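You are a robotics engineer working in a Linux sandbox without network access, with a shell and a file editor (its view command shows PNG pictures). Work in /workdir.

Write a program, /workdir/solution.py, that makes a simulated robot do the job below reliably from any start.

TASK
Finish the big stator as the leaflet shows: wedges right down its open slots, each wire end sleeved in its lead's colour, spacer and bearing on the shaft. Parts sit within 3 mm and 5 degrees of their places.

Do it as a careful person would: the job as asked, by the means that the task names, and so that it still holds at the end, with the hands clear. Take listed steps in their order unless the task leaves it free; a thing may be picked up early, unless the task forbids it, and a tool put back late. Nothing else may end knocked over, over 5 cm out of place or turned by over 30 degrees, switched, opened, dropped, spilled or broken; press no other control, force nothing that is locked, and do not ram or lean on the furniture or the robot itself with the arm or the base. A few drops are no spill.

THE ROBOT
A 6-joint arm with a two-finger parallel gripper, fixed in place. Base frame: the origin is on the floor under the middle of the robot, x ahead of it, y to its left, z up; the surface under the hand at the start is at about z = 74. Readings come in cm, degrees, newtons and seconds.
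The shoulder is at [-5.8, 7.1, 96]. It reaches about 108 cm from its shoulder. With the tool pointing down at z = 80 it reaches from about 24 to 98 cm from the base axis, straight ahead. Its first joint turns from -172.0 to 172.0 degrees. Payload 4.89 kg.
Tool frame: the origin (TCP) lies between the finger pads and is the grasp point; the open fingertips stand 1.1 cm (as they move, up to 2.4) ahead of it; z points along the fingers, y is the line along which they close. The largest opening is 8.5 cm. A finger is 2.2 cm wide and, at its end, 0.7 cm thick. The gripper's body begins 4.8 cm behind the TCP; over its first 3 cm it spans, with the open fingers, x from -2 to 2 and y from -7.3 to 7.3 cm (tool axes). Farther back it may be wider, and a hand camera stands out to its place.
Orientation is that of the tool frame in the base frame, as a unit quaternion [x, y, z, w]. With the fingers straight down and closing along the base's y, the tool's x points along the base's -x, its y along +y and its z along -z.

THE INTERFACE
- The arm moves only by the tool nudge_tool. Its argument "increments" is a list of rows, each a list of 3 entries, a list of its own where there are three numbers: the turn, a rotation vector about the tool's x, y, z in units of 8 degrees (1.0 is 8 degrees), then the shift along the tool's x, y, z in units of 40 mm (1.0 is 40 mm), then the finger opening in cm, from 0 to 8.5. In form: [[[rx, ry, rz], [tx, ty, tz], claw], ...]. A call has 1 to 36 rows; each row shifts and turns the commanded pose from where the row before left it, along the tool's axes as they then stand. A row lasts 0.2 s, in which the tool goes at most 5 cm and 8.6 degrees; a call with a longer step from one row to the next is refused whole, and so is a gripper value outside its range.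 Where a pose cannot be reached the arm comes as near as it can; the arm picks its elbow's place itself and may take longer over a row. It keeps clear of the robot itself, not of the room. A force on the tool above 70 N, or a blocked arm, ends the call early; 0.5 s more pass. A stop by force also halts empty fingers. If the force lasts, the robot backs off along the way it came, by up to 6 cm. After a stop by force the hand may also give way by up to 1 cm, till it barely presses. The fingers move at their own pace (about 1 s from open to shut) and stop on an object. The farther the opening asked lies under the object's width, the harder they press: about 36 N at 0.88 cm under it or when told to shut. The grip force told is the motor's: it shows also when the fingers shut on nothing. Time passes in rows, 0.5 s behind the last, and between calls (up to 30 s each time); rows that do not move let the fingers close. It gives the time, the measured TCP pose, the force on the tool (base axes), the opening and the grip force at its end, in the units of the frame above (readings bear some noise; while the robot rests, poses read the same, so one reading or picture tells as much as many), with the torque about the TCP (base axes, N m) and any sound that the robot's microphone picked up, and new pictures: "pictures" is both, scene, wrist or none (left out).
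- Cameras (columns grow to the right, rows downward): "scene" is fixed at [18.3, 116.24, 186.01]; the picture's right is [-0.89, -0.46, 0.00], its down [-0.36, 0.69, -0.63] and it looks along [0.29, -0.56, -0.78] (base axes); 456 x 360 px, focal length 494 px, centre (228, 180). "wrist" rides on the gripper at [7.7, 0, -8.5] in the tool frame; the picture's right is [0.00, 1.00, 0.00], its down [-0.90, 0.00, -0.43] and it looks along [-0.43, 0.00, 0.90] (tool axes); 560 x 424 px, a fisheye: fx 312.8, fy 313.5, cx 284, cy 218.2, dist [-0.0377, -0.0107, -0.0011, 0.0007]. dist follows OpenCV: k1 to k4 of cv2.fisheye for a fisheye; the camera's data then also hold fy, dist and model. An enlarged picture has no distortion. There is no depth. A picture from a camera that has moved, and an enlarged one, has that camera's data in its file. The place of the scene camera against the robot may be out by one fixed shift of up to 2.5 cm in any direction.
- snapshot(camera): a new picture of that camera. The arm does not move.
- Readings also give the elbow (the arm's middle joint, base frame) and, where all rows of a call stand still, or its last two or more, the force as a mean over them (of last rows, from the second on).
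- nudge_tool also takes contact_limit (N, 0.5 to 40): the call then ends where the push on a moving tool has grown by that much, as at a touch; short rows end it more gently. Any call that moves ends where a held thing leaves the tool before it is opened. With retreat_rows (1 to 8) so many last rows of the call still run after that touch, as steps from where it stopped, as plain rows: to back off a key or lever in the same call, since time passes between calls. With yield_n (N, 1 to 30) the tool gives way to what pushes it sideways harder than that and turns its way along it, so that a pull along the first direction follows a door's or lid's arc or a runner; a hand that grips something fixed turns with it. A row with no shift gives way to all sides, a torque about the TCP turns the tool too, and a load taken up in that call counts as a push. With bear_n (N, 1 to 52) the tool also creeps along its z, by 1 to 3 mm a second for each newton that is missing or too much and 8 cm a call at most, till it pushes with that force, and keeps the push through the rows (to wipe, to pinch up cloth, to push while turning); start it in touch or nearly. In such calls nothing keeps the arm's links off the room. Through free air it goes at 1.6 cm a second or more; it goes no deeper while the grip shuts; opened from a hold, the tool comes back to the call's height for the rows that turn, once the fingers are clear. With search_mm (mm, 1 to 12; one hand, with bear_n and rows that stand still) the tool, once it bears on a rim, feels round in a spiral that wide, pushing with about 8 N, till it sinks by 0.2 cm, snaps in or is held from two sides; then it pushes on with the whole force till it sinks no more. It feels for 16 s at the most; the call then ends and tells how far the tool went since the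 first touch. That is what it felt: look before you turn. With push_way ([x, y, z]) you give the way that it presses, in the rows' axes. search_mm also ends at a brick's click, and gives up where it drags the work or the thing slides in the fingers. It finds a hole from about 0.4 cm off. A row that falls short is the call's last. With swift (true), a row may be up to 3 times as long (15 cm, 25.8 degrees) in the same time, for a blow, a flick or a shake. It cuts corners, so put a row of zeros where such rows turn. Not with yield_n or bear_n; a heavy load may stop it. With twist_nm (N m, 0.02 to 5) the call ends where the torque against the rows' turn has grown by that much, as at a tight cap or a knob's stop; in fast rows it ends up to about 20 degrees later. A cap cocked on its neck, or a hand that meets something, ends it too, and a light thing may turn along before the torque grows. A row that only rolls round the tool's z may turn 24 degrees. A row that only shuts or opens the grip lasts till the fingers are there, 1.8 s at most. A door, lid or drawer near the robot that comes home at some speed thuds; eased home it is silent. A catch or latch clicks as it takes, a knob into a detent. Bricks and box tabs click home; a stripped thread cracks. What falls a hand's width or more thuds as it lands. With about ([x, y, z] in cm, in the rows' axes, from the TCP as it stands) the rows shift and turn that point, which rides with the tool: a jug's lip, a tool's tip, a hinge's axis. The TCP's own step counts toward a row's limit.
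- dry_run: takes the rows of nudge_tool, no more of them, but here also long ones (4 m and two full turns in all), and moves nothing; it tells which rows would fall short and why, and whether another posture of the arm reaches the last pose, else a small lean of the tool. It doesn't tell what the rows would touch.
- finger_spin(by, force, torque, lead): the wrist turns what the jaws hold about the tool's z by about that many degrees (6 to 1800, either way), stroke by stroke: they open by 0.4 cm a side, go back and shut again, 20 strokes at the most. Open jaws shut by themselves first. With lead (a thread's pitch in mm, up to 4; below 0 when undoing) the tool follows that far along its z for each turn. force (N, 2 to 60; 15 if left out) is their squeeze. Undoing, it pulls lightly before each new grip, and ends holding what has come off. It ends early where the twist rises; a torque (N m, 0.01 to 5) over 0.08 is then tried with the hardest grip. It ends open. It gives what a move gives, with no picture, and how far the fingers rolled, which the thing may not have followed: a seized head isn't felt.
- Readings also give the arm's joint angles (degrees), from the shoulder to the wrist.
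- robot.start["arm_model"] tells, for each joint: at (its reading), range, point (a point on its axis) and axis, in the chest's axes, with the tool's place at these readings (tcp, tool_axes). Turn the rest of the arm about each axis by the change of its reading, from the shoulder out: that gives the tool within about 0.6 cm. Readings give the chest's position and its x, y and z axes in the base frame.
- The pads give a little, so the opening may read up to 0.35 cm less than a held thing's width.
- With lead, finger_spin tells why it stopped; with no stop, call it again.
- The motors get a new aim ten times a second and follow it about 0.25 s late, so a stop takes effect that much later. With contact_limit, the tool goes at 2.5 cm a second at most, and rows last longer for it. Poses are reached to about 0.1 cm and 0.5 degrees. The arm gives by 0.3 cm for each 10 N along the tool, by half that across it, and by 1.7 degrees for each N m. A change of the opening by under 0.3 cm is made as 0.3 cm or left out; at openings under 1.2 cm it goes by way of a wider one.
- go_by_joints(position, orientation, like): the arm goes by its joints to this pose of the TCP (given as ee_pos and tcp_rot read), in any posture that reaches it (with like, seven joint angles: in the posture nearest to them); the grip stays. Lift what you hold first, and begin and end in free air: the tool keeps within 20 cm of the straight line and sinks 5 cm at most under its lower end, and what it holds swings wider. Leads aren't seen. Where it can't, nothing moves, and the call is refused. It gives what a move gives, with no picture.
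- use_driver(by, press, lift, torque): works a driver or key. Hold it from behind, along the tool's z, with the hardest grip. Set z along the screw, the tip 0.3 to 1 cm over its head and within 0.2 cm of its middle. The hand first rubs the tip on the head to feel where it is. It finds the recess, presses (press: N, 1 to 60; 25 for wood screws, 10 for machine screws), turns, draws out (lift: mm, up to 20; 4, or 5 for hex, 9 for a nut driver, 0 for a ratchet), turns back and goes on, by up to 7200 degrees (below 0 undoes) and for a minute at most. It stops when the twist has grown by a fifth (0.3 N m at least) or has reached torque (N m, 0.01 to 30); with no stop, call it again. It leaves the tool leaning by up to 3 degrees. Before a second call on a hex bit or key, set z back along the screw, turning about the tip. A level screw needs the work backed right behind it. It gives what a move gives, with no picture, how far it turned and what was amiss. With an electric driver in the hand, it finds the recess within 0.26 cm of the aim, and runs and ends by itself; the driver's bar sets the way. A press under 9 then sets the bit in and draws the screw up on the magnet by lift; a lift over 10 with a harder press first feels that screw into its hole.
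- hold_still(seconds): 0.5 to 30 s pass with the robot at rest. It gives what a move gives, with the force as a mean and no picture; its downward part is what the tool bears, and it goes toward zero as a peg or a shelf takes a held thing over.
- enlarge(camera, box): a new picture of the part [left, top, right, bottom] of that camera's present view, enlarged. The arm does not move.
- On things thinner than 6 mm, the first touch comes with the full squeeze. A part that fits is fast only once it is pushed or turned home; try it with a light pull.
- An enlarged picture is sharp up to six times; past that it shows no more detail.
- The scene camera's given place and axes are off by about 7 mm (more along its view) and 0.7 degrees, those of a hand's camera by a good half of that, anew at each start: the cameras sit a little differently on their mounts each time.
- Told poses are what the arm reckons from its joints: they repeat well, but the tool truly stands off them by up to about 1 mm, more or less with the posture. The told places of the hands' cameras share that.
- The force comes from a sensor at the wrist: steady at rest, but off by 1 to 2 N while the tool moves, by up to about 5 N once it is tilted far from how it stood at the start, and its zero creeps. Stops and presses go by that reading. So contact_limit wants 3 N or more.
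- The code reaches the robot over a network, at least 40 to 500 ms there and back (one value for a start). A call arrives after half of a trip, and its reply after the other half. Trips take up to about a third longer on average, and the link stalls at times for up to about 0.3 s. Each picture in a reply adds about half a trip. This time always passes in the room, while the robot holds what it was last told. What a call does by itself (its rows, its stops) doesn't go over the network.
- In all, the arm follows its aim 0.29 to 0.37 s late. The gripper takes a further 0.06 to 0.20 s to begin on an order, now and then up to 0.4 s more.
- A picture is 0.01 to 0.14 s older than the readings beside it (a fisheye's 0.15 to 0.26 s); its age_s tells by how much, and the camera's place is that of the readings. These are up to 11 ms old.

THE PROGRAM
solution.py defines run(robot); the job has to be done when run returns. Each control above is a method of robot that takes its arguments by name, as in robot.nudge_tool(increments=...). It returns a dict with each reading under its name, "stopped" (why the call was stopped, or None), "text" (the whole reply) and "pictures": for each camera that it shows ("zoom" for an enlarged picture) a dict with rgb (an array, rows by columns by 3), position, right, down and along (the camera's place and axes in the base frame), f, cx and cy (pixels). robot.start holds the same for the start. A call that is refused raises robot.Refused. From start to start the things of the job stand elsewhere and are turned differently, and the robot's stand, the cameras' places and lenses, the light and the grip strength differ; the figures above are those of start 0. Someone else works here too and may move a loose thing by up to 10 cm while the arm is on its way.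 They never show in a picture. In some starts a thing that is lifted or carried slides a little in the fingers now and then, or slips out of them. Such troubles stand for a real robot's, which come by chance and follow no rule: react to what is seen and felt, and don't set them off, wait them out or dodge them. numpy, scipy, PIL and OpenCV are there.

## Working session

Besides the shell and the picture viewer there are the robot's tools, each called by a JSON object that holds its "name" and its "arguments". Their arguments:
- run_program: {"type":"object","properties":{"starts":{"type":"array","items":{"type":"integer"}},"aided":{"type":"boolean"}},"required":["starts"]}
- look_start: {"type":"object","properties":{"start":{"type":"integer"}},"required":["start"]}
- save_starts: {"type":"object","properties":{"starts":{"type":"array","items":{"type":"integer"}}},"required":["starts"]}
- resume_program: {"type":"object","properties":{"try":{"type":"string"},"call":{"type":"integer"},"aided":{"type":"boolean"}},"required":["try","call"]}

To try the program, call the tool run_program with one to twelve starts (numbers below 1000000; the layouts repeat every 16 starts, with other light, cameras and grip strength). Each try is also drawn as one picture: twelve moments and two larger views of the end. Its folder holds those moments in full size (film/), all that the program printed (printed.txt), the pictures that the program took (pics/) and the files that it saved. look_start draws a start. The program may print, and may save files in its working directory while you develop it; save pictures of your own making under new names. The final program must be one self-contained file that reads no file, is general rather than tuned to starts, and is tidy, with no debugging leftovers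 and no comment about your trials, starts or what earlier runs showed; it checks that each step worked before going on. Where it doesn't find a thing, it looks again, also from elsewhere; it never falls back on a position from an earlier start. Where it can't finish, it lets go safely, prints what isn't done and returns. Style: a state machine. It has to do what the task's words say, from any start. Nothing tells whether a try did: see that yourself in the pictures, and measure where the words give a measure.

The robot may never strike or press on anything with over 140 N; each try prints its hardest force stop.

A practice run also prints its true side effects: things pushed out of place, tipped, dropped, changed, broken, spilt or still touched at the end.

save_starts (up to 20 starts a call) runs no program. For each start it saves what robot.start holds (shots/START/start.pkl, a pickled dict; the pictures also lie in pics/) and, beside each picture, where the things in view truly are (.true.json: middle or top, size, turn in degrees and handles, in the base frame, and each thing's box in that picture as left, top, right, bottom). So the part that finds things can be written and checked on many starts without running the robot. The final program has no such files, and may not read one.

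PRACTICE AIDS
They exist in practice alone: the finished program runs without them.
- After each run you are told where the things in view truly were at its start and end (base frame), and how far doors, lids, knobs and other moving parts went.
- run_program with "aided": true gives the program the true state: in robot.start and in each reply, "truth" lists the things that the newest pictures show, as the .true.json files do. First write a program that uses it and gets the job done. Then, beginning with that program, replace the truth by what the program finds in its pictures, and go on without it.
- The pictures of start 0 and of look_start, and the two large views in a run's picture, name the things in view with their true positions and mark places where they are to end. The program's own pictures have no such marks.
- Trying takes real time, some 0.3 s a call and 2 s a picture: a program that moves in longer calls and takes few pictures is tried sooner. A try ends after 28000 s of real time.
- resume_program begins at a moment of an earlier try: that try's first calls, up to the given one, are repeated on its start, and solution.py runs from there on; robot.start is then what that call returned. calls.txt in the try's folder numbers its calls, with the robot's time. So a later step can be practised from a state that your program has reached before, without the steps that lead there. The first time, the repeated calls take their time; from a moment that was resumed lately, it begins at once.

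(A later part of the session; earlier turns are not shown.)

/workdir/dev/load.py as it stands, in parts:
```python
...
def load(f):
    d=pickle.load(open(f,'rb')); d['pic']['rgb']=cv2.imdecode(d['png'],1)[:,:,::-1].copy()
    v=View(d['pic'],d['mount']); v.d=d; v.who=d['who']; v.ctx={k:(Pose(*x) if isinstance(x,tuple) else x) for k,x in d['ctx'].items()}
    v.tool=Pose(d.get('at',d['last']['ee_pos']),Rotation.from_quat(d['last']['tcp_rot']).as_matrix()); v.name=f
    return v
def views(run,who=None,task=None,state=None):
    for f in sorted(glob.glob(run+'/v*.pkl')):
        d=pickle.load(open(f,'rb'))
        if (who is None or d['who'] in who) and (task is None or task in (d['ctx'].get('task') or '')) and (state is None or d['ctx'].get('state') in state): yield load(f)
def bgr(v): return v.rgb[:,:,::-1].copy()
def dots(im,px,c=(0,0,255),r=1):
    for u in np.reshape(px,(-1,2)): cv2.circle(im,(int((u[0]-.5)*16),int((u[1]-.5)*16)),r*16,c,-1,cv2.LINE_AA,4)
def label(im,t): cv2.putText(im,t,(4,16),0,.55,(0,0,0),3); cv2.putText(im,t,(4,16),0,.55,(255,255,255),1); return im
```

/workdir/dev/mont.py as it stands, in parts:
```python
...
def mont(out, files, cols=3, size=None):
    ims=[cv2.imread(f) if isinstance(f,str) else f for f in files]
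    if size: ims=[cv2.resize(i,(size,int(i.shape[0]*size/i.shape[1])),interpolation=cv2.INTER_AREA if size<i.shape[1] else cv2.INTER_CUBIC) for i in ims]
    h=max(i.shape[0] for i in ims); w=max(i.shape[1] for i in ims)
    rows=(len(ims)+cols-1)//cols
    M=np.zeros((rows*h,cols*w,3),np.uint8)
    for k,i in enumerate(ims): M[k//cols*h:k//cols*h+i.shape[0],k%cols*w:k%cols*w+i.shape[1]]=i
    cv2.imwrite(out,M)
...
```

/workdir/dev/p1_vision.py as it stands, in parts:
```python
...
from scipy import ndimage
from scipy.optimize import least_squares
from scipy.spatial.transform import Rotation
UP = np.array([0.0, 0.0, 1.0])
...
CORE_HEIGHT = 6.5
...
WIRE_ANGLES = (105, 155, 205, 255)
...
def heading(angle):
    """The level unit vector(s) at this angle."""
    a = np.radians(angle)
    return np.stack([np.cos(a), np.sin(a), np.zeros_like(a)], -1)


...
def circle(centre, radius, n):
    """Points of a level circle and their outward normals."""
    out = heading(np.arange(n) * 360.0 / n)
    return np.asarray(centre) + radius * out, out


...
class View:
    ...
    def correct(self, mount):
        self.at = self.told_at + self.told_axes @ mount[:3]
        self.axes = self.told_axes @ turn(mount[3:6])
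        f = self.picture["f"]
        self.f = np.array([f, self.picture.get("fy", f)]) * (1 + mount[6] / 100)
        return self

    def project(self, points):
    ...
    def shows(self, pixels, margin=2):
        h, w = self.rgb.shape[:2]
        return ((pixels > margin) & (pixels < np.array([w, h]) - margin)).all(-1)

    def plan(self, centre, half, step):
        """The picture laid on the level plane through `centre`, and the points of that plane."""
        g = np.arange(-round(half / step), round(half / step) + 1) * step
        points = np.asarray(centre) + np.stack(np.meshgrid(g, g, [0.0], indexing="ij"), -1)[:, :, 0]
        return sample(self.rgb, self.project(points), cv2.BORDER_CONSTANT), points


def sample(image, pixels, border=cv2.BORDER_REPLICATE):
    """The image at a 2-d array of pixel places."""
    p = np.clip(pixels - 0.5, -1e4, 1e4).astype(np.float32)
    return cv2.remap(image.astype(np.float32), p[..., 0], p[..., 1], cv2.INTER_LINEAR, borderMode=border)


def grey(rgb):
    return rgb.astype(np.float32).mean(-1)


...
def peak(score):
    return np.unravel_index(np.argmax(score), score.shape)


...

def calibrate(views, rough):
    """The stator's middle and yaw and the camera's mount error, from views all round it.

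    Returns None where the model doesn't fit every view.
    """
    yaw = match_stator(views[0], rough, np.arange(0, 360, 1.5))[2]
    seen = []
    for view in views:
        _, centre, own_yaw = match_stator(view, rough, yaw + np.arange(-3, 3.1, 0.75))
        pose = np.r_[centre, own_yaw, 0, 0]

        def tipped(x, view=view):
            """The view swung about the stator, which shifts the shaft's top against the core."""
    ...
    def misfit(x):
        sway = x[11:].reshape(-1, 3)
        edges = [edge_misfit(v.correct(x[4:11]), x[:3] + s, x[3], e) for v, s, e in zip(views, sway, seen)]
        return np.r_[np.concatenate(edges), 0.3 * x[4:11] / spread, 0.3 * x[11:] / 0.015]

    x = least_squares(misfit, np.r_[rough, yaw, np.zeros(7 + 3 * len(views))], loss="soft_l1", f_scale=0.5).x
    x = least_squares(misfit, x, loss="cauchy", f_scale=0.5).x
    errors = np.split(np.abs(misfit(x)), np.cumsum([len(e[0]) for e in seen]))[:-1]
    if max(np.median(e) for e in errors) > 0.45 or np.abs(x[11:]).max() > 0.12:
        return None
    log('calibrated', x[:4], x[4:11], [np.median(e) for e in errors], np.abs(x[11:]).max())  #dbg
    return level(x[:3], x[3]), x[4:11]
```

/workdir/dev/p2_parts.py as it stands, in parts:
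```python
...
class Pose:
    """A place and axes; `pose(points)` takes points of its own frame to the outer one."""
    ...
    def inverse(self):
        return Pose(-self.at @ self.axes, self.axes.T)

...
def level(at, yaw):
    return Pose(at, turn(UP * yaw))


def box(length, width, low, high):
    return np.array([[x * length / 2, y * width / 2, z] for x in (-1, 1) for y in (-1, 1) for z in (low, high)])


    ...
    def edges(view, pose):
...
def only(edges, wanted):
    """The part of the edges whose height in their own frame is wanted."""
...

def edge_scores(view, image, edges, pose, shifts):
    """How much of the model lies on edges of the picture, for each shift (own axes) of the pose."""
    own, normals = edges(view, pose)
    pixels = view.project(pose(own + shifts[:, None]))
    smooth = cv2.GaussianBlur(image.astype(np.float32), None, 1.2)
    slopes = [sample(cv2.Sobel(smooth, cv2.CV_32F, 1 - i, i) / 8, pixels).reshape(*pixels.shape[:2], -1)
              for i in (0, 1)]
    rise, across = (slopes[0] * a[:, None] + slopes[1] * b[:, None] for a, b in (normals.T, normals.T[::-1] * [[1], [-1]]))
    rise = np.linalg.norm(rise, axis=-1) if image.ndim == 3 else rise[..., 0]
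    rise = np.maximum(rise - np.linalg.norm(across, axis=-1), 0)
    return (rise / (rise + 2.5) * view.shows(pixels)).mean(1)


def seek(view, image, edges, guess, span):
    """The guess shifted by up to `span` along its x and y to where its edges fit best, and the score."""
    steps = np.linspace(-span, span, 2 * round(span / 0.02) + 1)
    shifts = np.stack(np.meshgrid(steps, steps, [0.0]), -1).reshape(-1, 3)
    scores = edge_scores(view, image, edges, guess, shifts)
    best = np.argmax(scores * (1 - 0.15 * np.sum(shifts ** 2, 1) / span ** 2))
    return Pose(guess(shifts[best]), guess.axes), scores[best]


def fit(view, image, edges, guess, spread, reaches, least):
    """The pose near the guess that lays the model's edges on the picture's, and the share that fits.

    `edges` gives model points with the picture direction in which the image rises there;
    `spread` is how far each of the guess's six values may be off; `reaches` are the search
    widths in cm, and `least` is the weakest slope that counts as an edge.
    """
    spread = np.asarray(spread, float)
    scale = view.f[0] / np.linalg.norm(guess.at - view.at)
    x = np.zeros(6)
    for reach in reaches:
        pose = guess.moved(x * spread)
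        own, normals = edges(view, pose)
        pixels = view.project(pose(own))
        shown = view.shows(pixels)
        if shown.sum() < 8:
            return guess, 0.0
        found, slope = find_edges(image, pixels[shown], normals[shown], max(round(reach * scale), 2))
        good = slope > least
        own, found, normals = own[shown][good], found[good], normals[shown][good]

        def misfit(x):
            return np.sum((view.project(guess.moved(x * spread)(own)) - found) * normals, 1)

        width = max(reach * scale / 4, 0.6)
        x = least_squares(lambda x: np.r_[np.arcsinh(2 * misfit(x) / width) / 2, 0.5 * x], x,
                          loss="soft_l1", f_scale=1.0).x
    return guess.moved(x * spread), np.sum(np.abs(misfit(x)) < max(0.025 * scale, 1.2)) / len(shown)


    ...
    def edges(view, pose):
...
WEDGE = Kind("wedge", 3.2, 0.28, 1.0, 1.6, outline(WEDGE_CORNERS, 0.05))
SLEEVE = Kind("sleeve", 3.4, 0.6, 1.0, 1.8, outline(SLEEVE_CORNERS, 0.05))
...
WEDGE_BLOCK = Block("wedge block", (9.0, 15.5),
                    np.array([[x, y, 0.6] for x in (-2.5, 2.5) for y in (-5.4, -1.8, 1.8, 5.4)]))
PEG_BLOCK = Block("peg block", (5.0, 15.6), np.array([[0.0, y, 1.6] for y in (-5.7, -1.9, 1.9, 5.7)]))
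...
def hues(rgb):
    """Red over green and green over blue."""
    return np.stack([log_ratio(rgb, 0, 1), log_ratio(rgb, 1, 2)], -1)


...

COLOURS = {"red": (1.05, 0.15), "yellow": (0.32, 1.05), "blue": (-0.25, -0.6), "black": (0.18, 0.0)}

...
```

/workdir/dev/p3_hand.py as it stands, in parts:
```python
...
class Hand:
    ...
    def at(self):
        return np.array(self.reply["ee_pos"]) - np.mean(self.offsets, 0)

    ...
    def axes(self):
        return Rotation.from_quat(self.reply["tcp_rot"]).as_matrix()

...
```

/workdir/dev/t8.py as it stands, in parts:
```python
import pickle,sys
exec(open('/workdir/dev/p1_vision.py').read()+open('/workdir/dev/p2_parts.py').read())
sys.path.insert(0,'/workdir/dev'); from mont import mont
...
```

View /workdir/m.png

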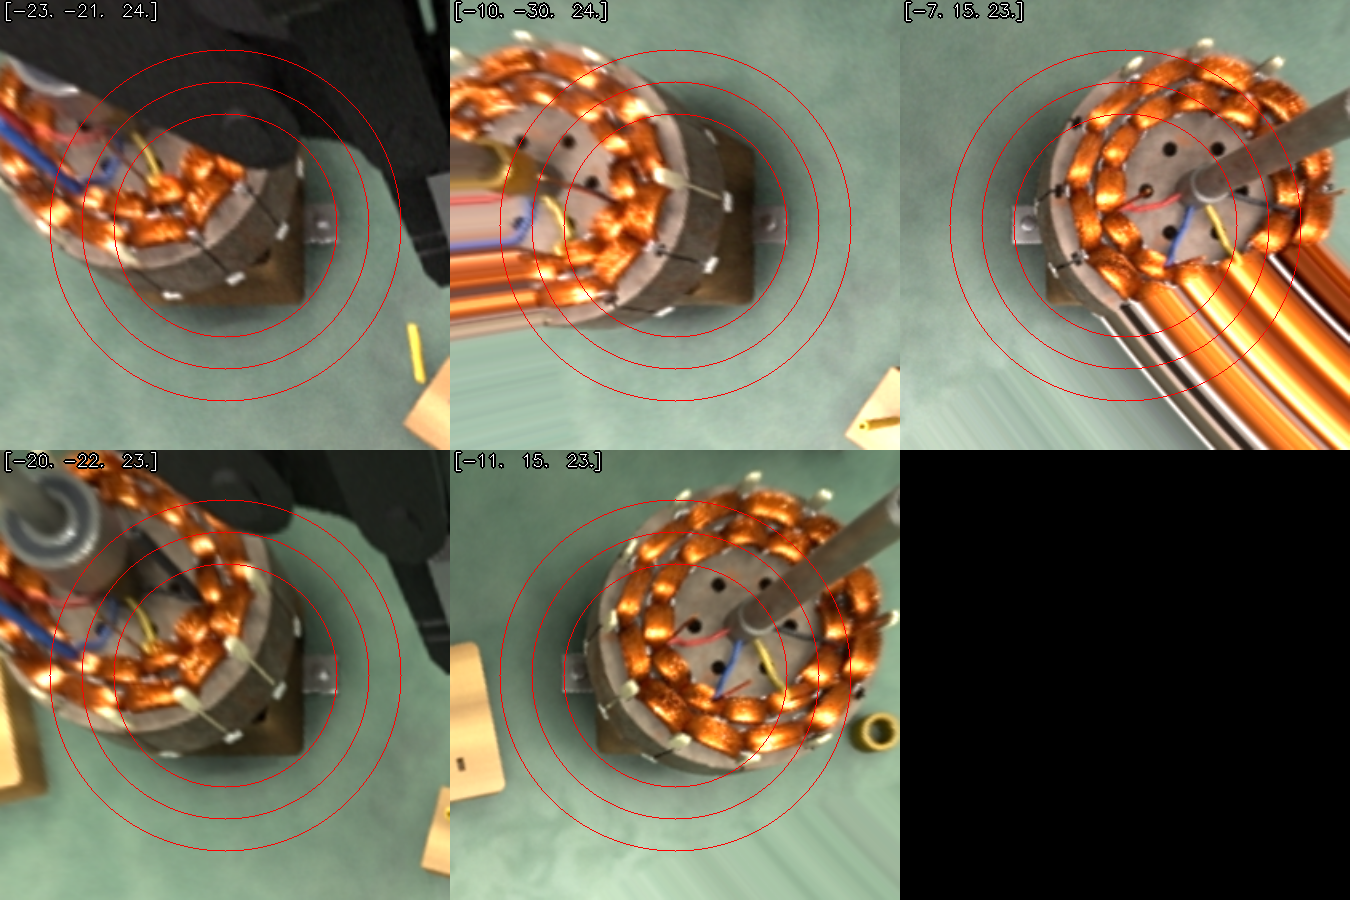

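```bash
cd /workdir && cp -r dev dev_v1 && python3 - <<'E'
s=open('dev/p1_vision.py').read()
s=s.replace('''    def plan(self, centre, half, step):
        """The picture laid on the level plane through `centre`, and the points of that plane."""
        g = np.arange(-round(half / step), round(half / step) + 1) * step
        points = np.asarray(centre) + np.stack(np.meshgrid(g, g, [0.0], indexing="ij"), -1)[:, :, 0]
''','''    def plan(self, centre, half, step, yaw=0.0):
        """The picture laid on the level plane through `centre`, and the points of that plane."""
        g = np.arange(-round(half / step), round(half / step) + 1) * step
        points = centre + g[:, None, None] * heading(yaw) + g[:, None] * heading(yaw + 90)
''')
s=s.replace('''def calibrate(views, rough):
    """The stator's middle and yaw and the camera's mount error, from views all round it.

    Returns None where the model doesn't fit every view.
    """''','''def calibrate(views, rough, height_spread):
    """The stator's pose and the camera's mount error, from views all round it.

    Returns None where the model doesn't fit every view.
    """
    for view in views:
        view.correct(np.zeros(7))''')
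s=s.replace('''0.3 * x[4:11] / spread, 0.3 * x[11:] / 0.015]''','''0.3 * x[4:11] / spread, 0.3 * x[11:] / 0.015,
                     0.3 * (x[2] - rough[2]) / height_spread]''')
s=s.replace("np.abs(x[11:]).max() > 0.12","np.abs(x[11:]).max() > 0.15")
open('dev/p1_vision.py','w').write(s)

s=open('dev/p2_parts.py').read()
a=s.index('def edge_scores'); b=s.index('def fit(view')
s=s[:a]+'''def edge_scores(view, image, edges, pose, shifts):
    """How much of the model lies on edges of the picture, for each shift of the pose."""
    own, normals = edges(view, pose)
    pixels = view.project(pose(own) + shifts[:, None])
    smooth = cv2.GaussianBlur(image.astype(np.float32), None, 1.2)
    right, down = (sample(cv2.Sobel(smooth, cv2.CV_32F, 1 - i, i) / 8, pixels).reshape(*pixels.shape[:2], -1)
                   for i in (0, 1))
    rise = right * normals[:, :1] + down * normals[:, 1:]
    rise = np.linalg.norm(rise, axis=-1) if image.ndim == 3 else rise[..., 0]
    rise = np.maximum(rise - np.linalg.norm(right * normals[:, 1:] - down * normals[:, :1], axis=-1), 0)
    return (rise / (rise + 2.5) * view.shows(pixels)).mean(1)


def seek(view, image, edges, guess, one, other):
    """The guess shifted by up to either vector, either way, to where its edges fit best, and the score."""
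    a, b = np.meshgrid(*(np.linspace(-1, 1, 2 * round(np.linalg.norm(v) / 0.015) + 1) for v in (one, other)))
    a, b = a.ravel(), b.ravel()
    shifts = np.outer(a, one) + np.outer(b, other)
    scores = edge_scores(view, image, edges, guess, shifts)
    best = np.argmax(scores * (1 - 0.1 * (a ** 2 + b ** 2)))
    return Pose(guess.at + shifts[best], guess.axes), scores[best]


'''+s[b:]
a=s.index('COLOURS = {')
s=s[:a]+'''def has_colour(rgb, ground, tint, colour):
    """Whether these pixels, seen against that ground, have a sleeve's colour or a wedge's ("pale")."""
    warm, yellow = np.moveaxis(hues(rgb) - tint, -1, 0)
    neutral = (abs(warm - 0.2) < 0.3) & (abs(yellow - 0.1) < 0.35)
    return {"red": (warm > 0.65) & (yellow < 0.5),
            "yellow": (warm < 0.55) & (yellow > 0.65),
            "blue": yellow < -0.3,
            "black": neutral & (grey(rgb) < 0.65 * grey(ground)),
            "pale": neutral & (rgb[..., 2] > ground[..., 2])}[colour]


def colour_at(view, points):
    return np.median(sample(view.rgb, view.project(points)[None])[0], 0)


def read_leads(views, stator, tint):
    """The angle of the wire end that belongs to each colour of lead."""
    colours = ("red", "yellow", "blue")
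    seen = np.zeros((len(colours), len(WIRE_ANGLES)))
    for j, angle in enumerate(WIRE_ANGLES):
        own = np.linspace(1.4, 2.8, 15)[:, None, None] * heading(angle + np.linspace(-20, 20, 41)) + 0.7 * UP
        for i, colour in enumerate(colours):
            patches = [sample(view.rgb, view.project(stator(own))) for view in views]
            seen[i, j] = np.median([has_colour(rgb, rgb, tint, colour).mean() for rgb in patches])
    wires = linear_sum_assignment(seen, maximize=True)[1]
    log("  leads", seen)  #dbg
    if seen[np.arange(len(colours)), wires].min() < 0.02:
        return None
    angles = {colour: WIRE_ANGLES[j] for colour, j in zip(colours, wires)}
    return dict(angles, black=(set(WIRE_ANGLES) - set(angles.values())).pop())


def find_bar(view, tint, centre, half, kind, colour, allowed, yaws=range(0, 180, 10), step=0.1):
    """A wedge or sleeve that lies on the level plane through `centre`: its score and pose (x along it).

    It shows as an evenly coloured bar that stands out on all four sides.
    """
    def beside(image, along, across):
        return np.roll(image, (-round(along / step), -round(across / step)), (0, 1))

    def contrast(a, b):
        return np.linalg.norm(a - b, axis=-1)

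    thirds = (-1.1, 0.0, 1.1)
    best = (0.0, None)
    for yaw in yaws:
        rgb, points = view.plan(centre, half + 2.5, step, yaw)
        rgb = cv2.blur(rgb, (2 * round(0.1 / step) + 1, 2 * round(0.3 / step) + 1))
        light = np.log(rgb + 12)
        inside = [beside(light, a, 0) for a in thirds]
        flanks = [sum(contrast(cell, beside(light, a, side)) for a, cell in zip(thirds, inside)) / 3
                  for side in (-0.6, 0.6)]
        ends = [contrast(inside[1 + s], beside(light, s * (kind.height / 2 + 0.45), 0)) for s in (-1, 1)]
        score = (np.min(flanks + ends, 0) + 0.25 * np.mean(flanks + ends, 0)
                 - contrast(inside[0], inside[1]) - contrast(inside[1], inside[2]))
        score *= has_colour(rgb, (beside(rgb, 0, -0.6) + beside(rgb, 0, 0.6)) / 2, tint, colour)
        score *= (np.linalg.norm(points - centre, axis=-1) < half) & view.shows(view.project(points), 12)
        cells = np.nonzero(score > best[0])
        score[cells] *= allowed(points[cells])
        if score.max() > best[0]:
            best = (score.max(), level(points[peak(score)], yaw))
    return best
'''
open('dev/p2_parts.py','w').write(s)
s=open('dev/p1_vision.py').read()
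s=s.replace("from scipy.optimize import least_squares","from scipy.optimize import least_squares, linear_sum_assignment")
open('dev/p1_vision.py','w').write(s)
E
cat > dev/t12.py <<'E'
exec(open('/workdir/dev/load.py').read())
import builtins
for run in sorted(glob.glob('runs/020*'))+sorted(glob.glob('runs/019_start2*'))+['runs/019_start19']:
    V=list(views(run,['survey'])); w=next(views(run,['look_at']))
    st,tint=w.ctx['stator'],w.ctx['tint']
    V=[v.correct(w.d['mount']) for v in V[-4:]]
    got=[]
    def log(*a): got.append(a)
    r=read_leads(V,st,tint); seen=got[0][1]
    print(run[-12:],r,np.sort(seen,1)[:,-1],np.sort(seen,1)[:,-2])
    # stands
    for K,B,t in ((WEDGE,WEDGE_BLOCK,'wedge'),(SLEEVE,PEG_BLOCK,'sleeve')):
        out=[]
        L=[l for l in open(run+'/log.txt')]
        for v in views(run,['find'],t):
            i=[k for k,l in enumerate(L) if '# '+v.name[-8:-4] in l][0]
            import re
            n=[float(x) for x in re.findall(r'-?\d+\.\d*',L[i+1])]
            pose=level(n[:3],n[3])
            e=only(K.edges,lambda z:z>K.height-1.5)
            sc=[seek(v,v.rgb,e,Pose(pose(s),pose.axes),.15*pose.axes[:,0],.15*pose.axes[:,1])[1] for s in B.stands]
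            out+=sc
        out=np.sort(out)
        if len(out):
            k=np.argmax(np.diff(out)); print('    ',t,'gap %.2f..%.2f'%(out[k],out[k+1]),'range %.2f..%.2f'%(out[0],out[-1]))
E
python3 dev/t12.py
```

```text
/020_start16 {'red': 105, 'yellow': 205, 'blue': 155, 'black': 255} [0.14 0.1  0.2 ] [0. 0. 0.]
     wedge gap 0.24..0.35 range 0.07..0.80
     sleeve gap 0.19..0.79 range 0.09..0.93
/020_start17 {'red': 105, 'yellow': 205, 'blue': 155, 'black': 255} [0.13 0.12 0.2 ] [0. 0. 0.]
     wedge gap 0.73..0.85 range 0.13..0.85
     sleeve gap 0.16..0.80 range 0.13..0.94
/020_start18 {'red': 105, 'yellow': 205, 'blue': 155, 'black': 255} [0.14 0.12 0.2 ] [0.01 0.   0.  ]
     wedge gap 0.34..0.68 range 0.08..0.83
     sleeve gap 0.27..0.82 range 0.15..0.93
/020_start22 {'red': 105, 'yellow': 205, 'blue': 155, 'black': 255} [0.11 0.07 0.19] [0. 0. 0.]
     wedge gap 0.50..0.70 range 0.20..0.83
     sleeve gap 0.23..0.78 range 0.10..0.94
/020_start23 {'red': 105, 'yellow': 205, 'blue': 155, 'black': 255} [0.15 0.1  0.21] [0.01 0.   0.  ]
     wedge gap 0.15..0.72 range 0.09..0.79
/020_start24 {'red': 105, 'yellow': 205, 'blue': 155, 'black': 255} [0.12 0.14 0.19] [0. 0. 0.]
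     wedge gap 0.22..0.36 range 0.22..0.80
     sleeve gap 0.24..0.80 range 0.08..0.95
/020_start25 {'red': 105, 'yellow': 205, 'blue': 155, 'black': 255} [0.14 0.12 0.2 ] [0. 0. 0.]
     wedge gap 0.42..0.65 range 0.37..0.85
/020_start26 {'red': 105, 'yellow': 205, 'blue': 155, 'black': 255} [0.17 0.08 0.19] [0.01 0.   0.  ]
     wedge gap 0.75..0.86 range 0.24..0.87
     sleeve gap 0.15..0.73 range 0.10..0.96
/019_start20 {'red': 105, 'yellow': 205, 'blue': 155, 'black': 255} [0.13 0.12 0.21] [0.01 0.   0.  ]
     wedge gap 0.13..0.38 range 0.13..0.80
     sleeve gap 0.19..0.79 range 0.15..0.94
/019_start21 {'red': 105, 'yellow': 205, 'blue': 155, 'black': 255} [0.14 0.11 0.2 ] [0.01 0.   0.  ]
     wedge gap 0.26..0.35 range 0.19..0.85
     sleeve gap 0.23..0.79 range 0.15..0.94
/019_start19 {'red': 105, 'yellow': 205, 'blue': 155, 'black': 255} [0.13 0.11 0.2 ] [0.01 0.   0.  ]
     wedge gap 0.36..0.45 range 0.15..0.90
     sleeve gap 0.22..0.78 range 0.10..0.94
```

```bash
cd /workdir && cat > dev/t12.py <<'E'
exec(open('/workdir/dev/load.py').read())
import re
K,B=WEDGE,WEDGE_BLOCK
res={}
for run in ['runs/020_start%d'%s for s in (17,22,23,24,25,26)]+['runs/019_start%d'%s for s in (16,18,19,20,21)]:
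    L=[l for l in open(run+'/log.txt')]
    R={}
    for k,v in enumerate(list(views(run,['find'],'wedge'))[:4 if '22' in run else 8]):
        i=[j for j,l in enumerate(L) if '# '+v.name[-8:-4] in l][0]
        n=[float(x) for x in re.findall(r'-?\d+\.\d*',L[i+1])]
        pose=level(n[:3],n[3])
        rows=[]
        for s in B.stands:
            g=Pose(pose(s),pose.axes)
            q,a=seek(v,v.rgb,only(K.edges,lambda z:z>K.height-1.5),g,.15*pose.axes[:,0],.15*pose.axes[:,1])
            q2,b=seek(v,v.rgb,only(K.edges,lambda z:z>K.height-.6),g,.15*pose.axes[:,0],.15*pose.axes[:,1])
            top=colour_at(v,q(box(.25,.06,3.2,3.2)))
            ground=colour_at(v,g(circle(UP,1.5,16)[0]))
            c=np.log((top[2]+8)/(ground[2]+8))
            rows.append((a,b,c,a*(c>-.1)))
        rows=np.array(rows); o=np.argsort(rows[:,0])
        if k:
            for j in range(4): R.setdefault(j,[]).append((rows[o[:k],j].max(),rows[o[k:],j].min()))
    print(run[-12:],[ '%.2f|%.2f'%(np.array(R[j])[:,0].max(),np.array(R[j])[:,1].min()) for j in range(4)])
E
python3 dev/t12.py
```

```text
/020_start17 ['0.54|0.62', '0.50|0.66', '0.10|0.59', '0.42|0.62']
/020_start22 ['0.50|0.70', '0.48|0.64', '0.08|-0.19', '0.39|0.00']
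/020_start23 ['0.15|0.72', '0.17|0.66', '0.06|0.59', '0.15|0.72']
/020_start24 ['0.61|0.63', '0.58|0.64', '0.08|0.42', '0.40|0.63']
/020_start25 ['0.69|0.68', '0.70|0.61', '0.52|-1.03', '0.69|0.00']
/020_start26 ['0.60|0.59', '0.76|0.54', '0.51|-0.92', '0.59|0.00']
/019_start16 ['0.58|0.59', '0.65|0.60', '0.51|-1.03', '0.58|0.00']
/019_start18 ['0.33|0.71', '0.19|0.69', '0.07|0.53', '0.33|0.71']
/019_start19 ['0.62|0.51', '0.73|0.45', '0.58|-0.86', '0.62|0.00']
/019_start20 ['0.61|0.57', '0.74|0.41', '0.59|-0.57', '0.54|0.00']
/019_start21 ['0.71|0.52', '0.72|0.64', '0.60|-0.81', '0.71|0.00']
```

```bash
cd /workdir && sed -i 's/o=np.argsort(rows\[:,0\])/o=np.argsort(rows[:,0]*(rows[:,2]>-.3)+.3*np.clip(rows[:,2],0,.5))/' dev/t12.py && python3 dev/t12.py
```

```text
/020_start17 ['0.54|0.62', '0.50|0.66', '0.10|0.59', '0.42|0.62']
/020_start22 ['0.50|0.70', '0.48|0.64', '0.08|-0.19', '0.39|0.00']
/020_start23 ['0.15|0.72', '0.17|0.66', '0.06|0.59', '0.15|0.72']
/020_start24 ['0.61|0.63', '0.58|0.64', '0.08|0.42', '0.40|0.63']
/020_start25 ['0.74|0.67', '0.68|0.62', '0.08|-0.21', '0.42|0.00']
/020_start26 ['0.60|0.59', '0.54|0.63', '0.11|0.44', '0.40|0.59']
/019_start16 ['0.78|0.53', '0.72|0.60', '0.08|0.33', '0.38|0.53']
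/019_start18 ['0.33|0.71', '0.19|0.69', '0.07|0.53', '0.33|0.71']
/019_start19 ['0.90|0.49', '0.92|0.62', '0.11|0.52', '0.36|0.49']
/019_start20 ['0.61|0.52', '0.54|0.60', '0.11|0.47', '0.42|0.52']
/019_start21 ['0.82|0.47', '0.90|0.64', '0.10|0.42', '0.49|0.47']
```

```bash
cd /workdir && sed -i 's/"pale": neutral \& (rgb\[..., 2\] > ground\[..., 2\])/"pale": neutral \& (rgb[..., 2] > 1.15 * ground[..., 2])/' dev/p2_parts.py && cat > dev/t13.py <<'E'
exec(open('/workdir/dev/load.py').read())
ims=[]
def go(v,K,c,z,half=24,centre=None,show=True):
    st=v.ctx['stator']; table=st.at[2]-CORE_HEIGHT
    ctr=np.r_[(v.tool.at if centre is None else centre)[:2],table+z]
    t=time.time()
    ok=(lambda p: (np.linalg.norm(st.inverse()(p)[:,:2],axis=1)<7)) if z>5 else (lambda p: st.inverse()(p)[:,0]<9)
    s,p=find_bar(v,v.ctx['tint'],ctr,half,K,c,ok)
    if show and p:
        im=bgr(v); dots(im,v.project(p(box(3.3,.6,0,0)))); ims.append(label(im,'%s %s %.2f'%(v.name[-11:-4],c,s)))
    return s,p,time.time()-t
if sys.argv[1]=='a':
  run='runs/020_start18'
  for n,K,c,z in ((74,WEDGE,'pale',.28),(74,WEDGE,'pale',1.88),(75,WEDGE,'pale',1.88),(153,SLEEVE,'yellow',.4),(147,SLEEVE,'yellow',.4)):
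    s,p,t=go(load(run+'/v%03d.pkl'%n),K,c,z,24 if z<1 else 9); print(n,c,'%.2f'%s,p and p.at,p and p.yaw,t)
else:
  for run in ('runs/020_start17','runs/020_start24','runs/020_start26'):
    V=list(views(run,['look_at']))
    for v in (V[-1],V[8]):
      o=''
      for K,c in ((WEDGE,'pale'),(SLEEVE,'red'),(SLEEVE,'yellow'),(SLEEVE,'blue'),(SLEEVE,'black')):
        a=go(v,K,c,.4,show=False)[0]; b=go(v,K,c,7.5,7,v.ctx['stator'].at,show=False)[0]
        o+=' %s %.2f/%.2f'%(c,a,b)
        if a>.3: go(v,K,c,.4)
        if b>.3: go(v,K,c,7.5,7,v.ctx['stator'].at)
      print(v.name[-12:],o)
mont('/workdir/m.png',ims[:12],4,380)
E
python3 dev/t13.py a; python3 dev/t13.py b
```

```text
74 pale 1.66 [71.95 41.7  74.24] 80.0 2.762092351913452
74 pale 1.03 [69.65 54.1  75.84] 119.99999999999999 0.48084211349487305
75 pale 1.00 [69.74 54.15 75.84] 119.99999999999999 0.38625669479370117
153 yellow 0.98 [61.37 19.47 74.36] 9.999999999999998 2.745865821838379
147 yellow 0.00 None None 2.820901393890381
t17/v117.pkl  pale 1.10/0.82 red 0.72/0.77 yellow 0.49/0.27 blue 0.27/0.12 black 0.90/0.60
t17/v071.pkl  pale 0.98/0.81 red 0.92/0.89 yellow 1.01/0.59 blue 0.31/0.21 black 0.91/0.66
t24/v117.pkl  pale 1.17/0.94 red 0.77/1.14 yellow 0.28/0.21 blue 0.69/0.40 black 1.08/0.85
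t24/v071.pkl  pale 0.83/0.72 red 0.60/0.78 yellow 0.14/0.09 blue 0.31/0.22 black 0.65/0.65
t26/v127.pkl  pale 1.12/1.02 red 0.70/0.87 yellow 0.25/0.28 blue 0.37/0.35 black 0.90/0.54
t26/v071.pkl  pale 1.00/0.86 red 0.63/0.60 yellow 0.06/0.00 blue 0.39/0.27 black 0.53/0.40
```

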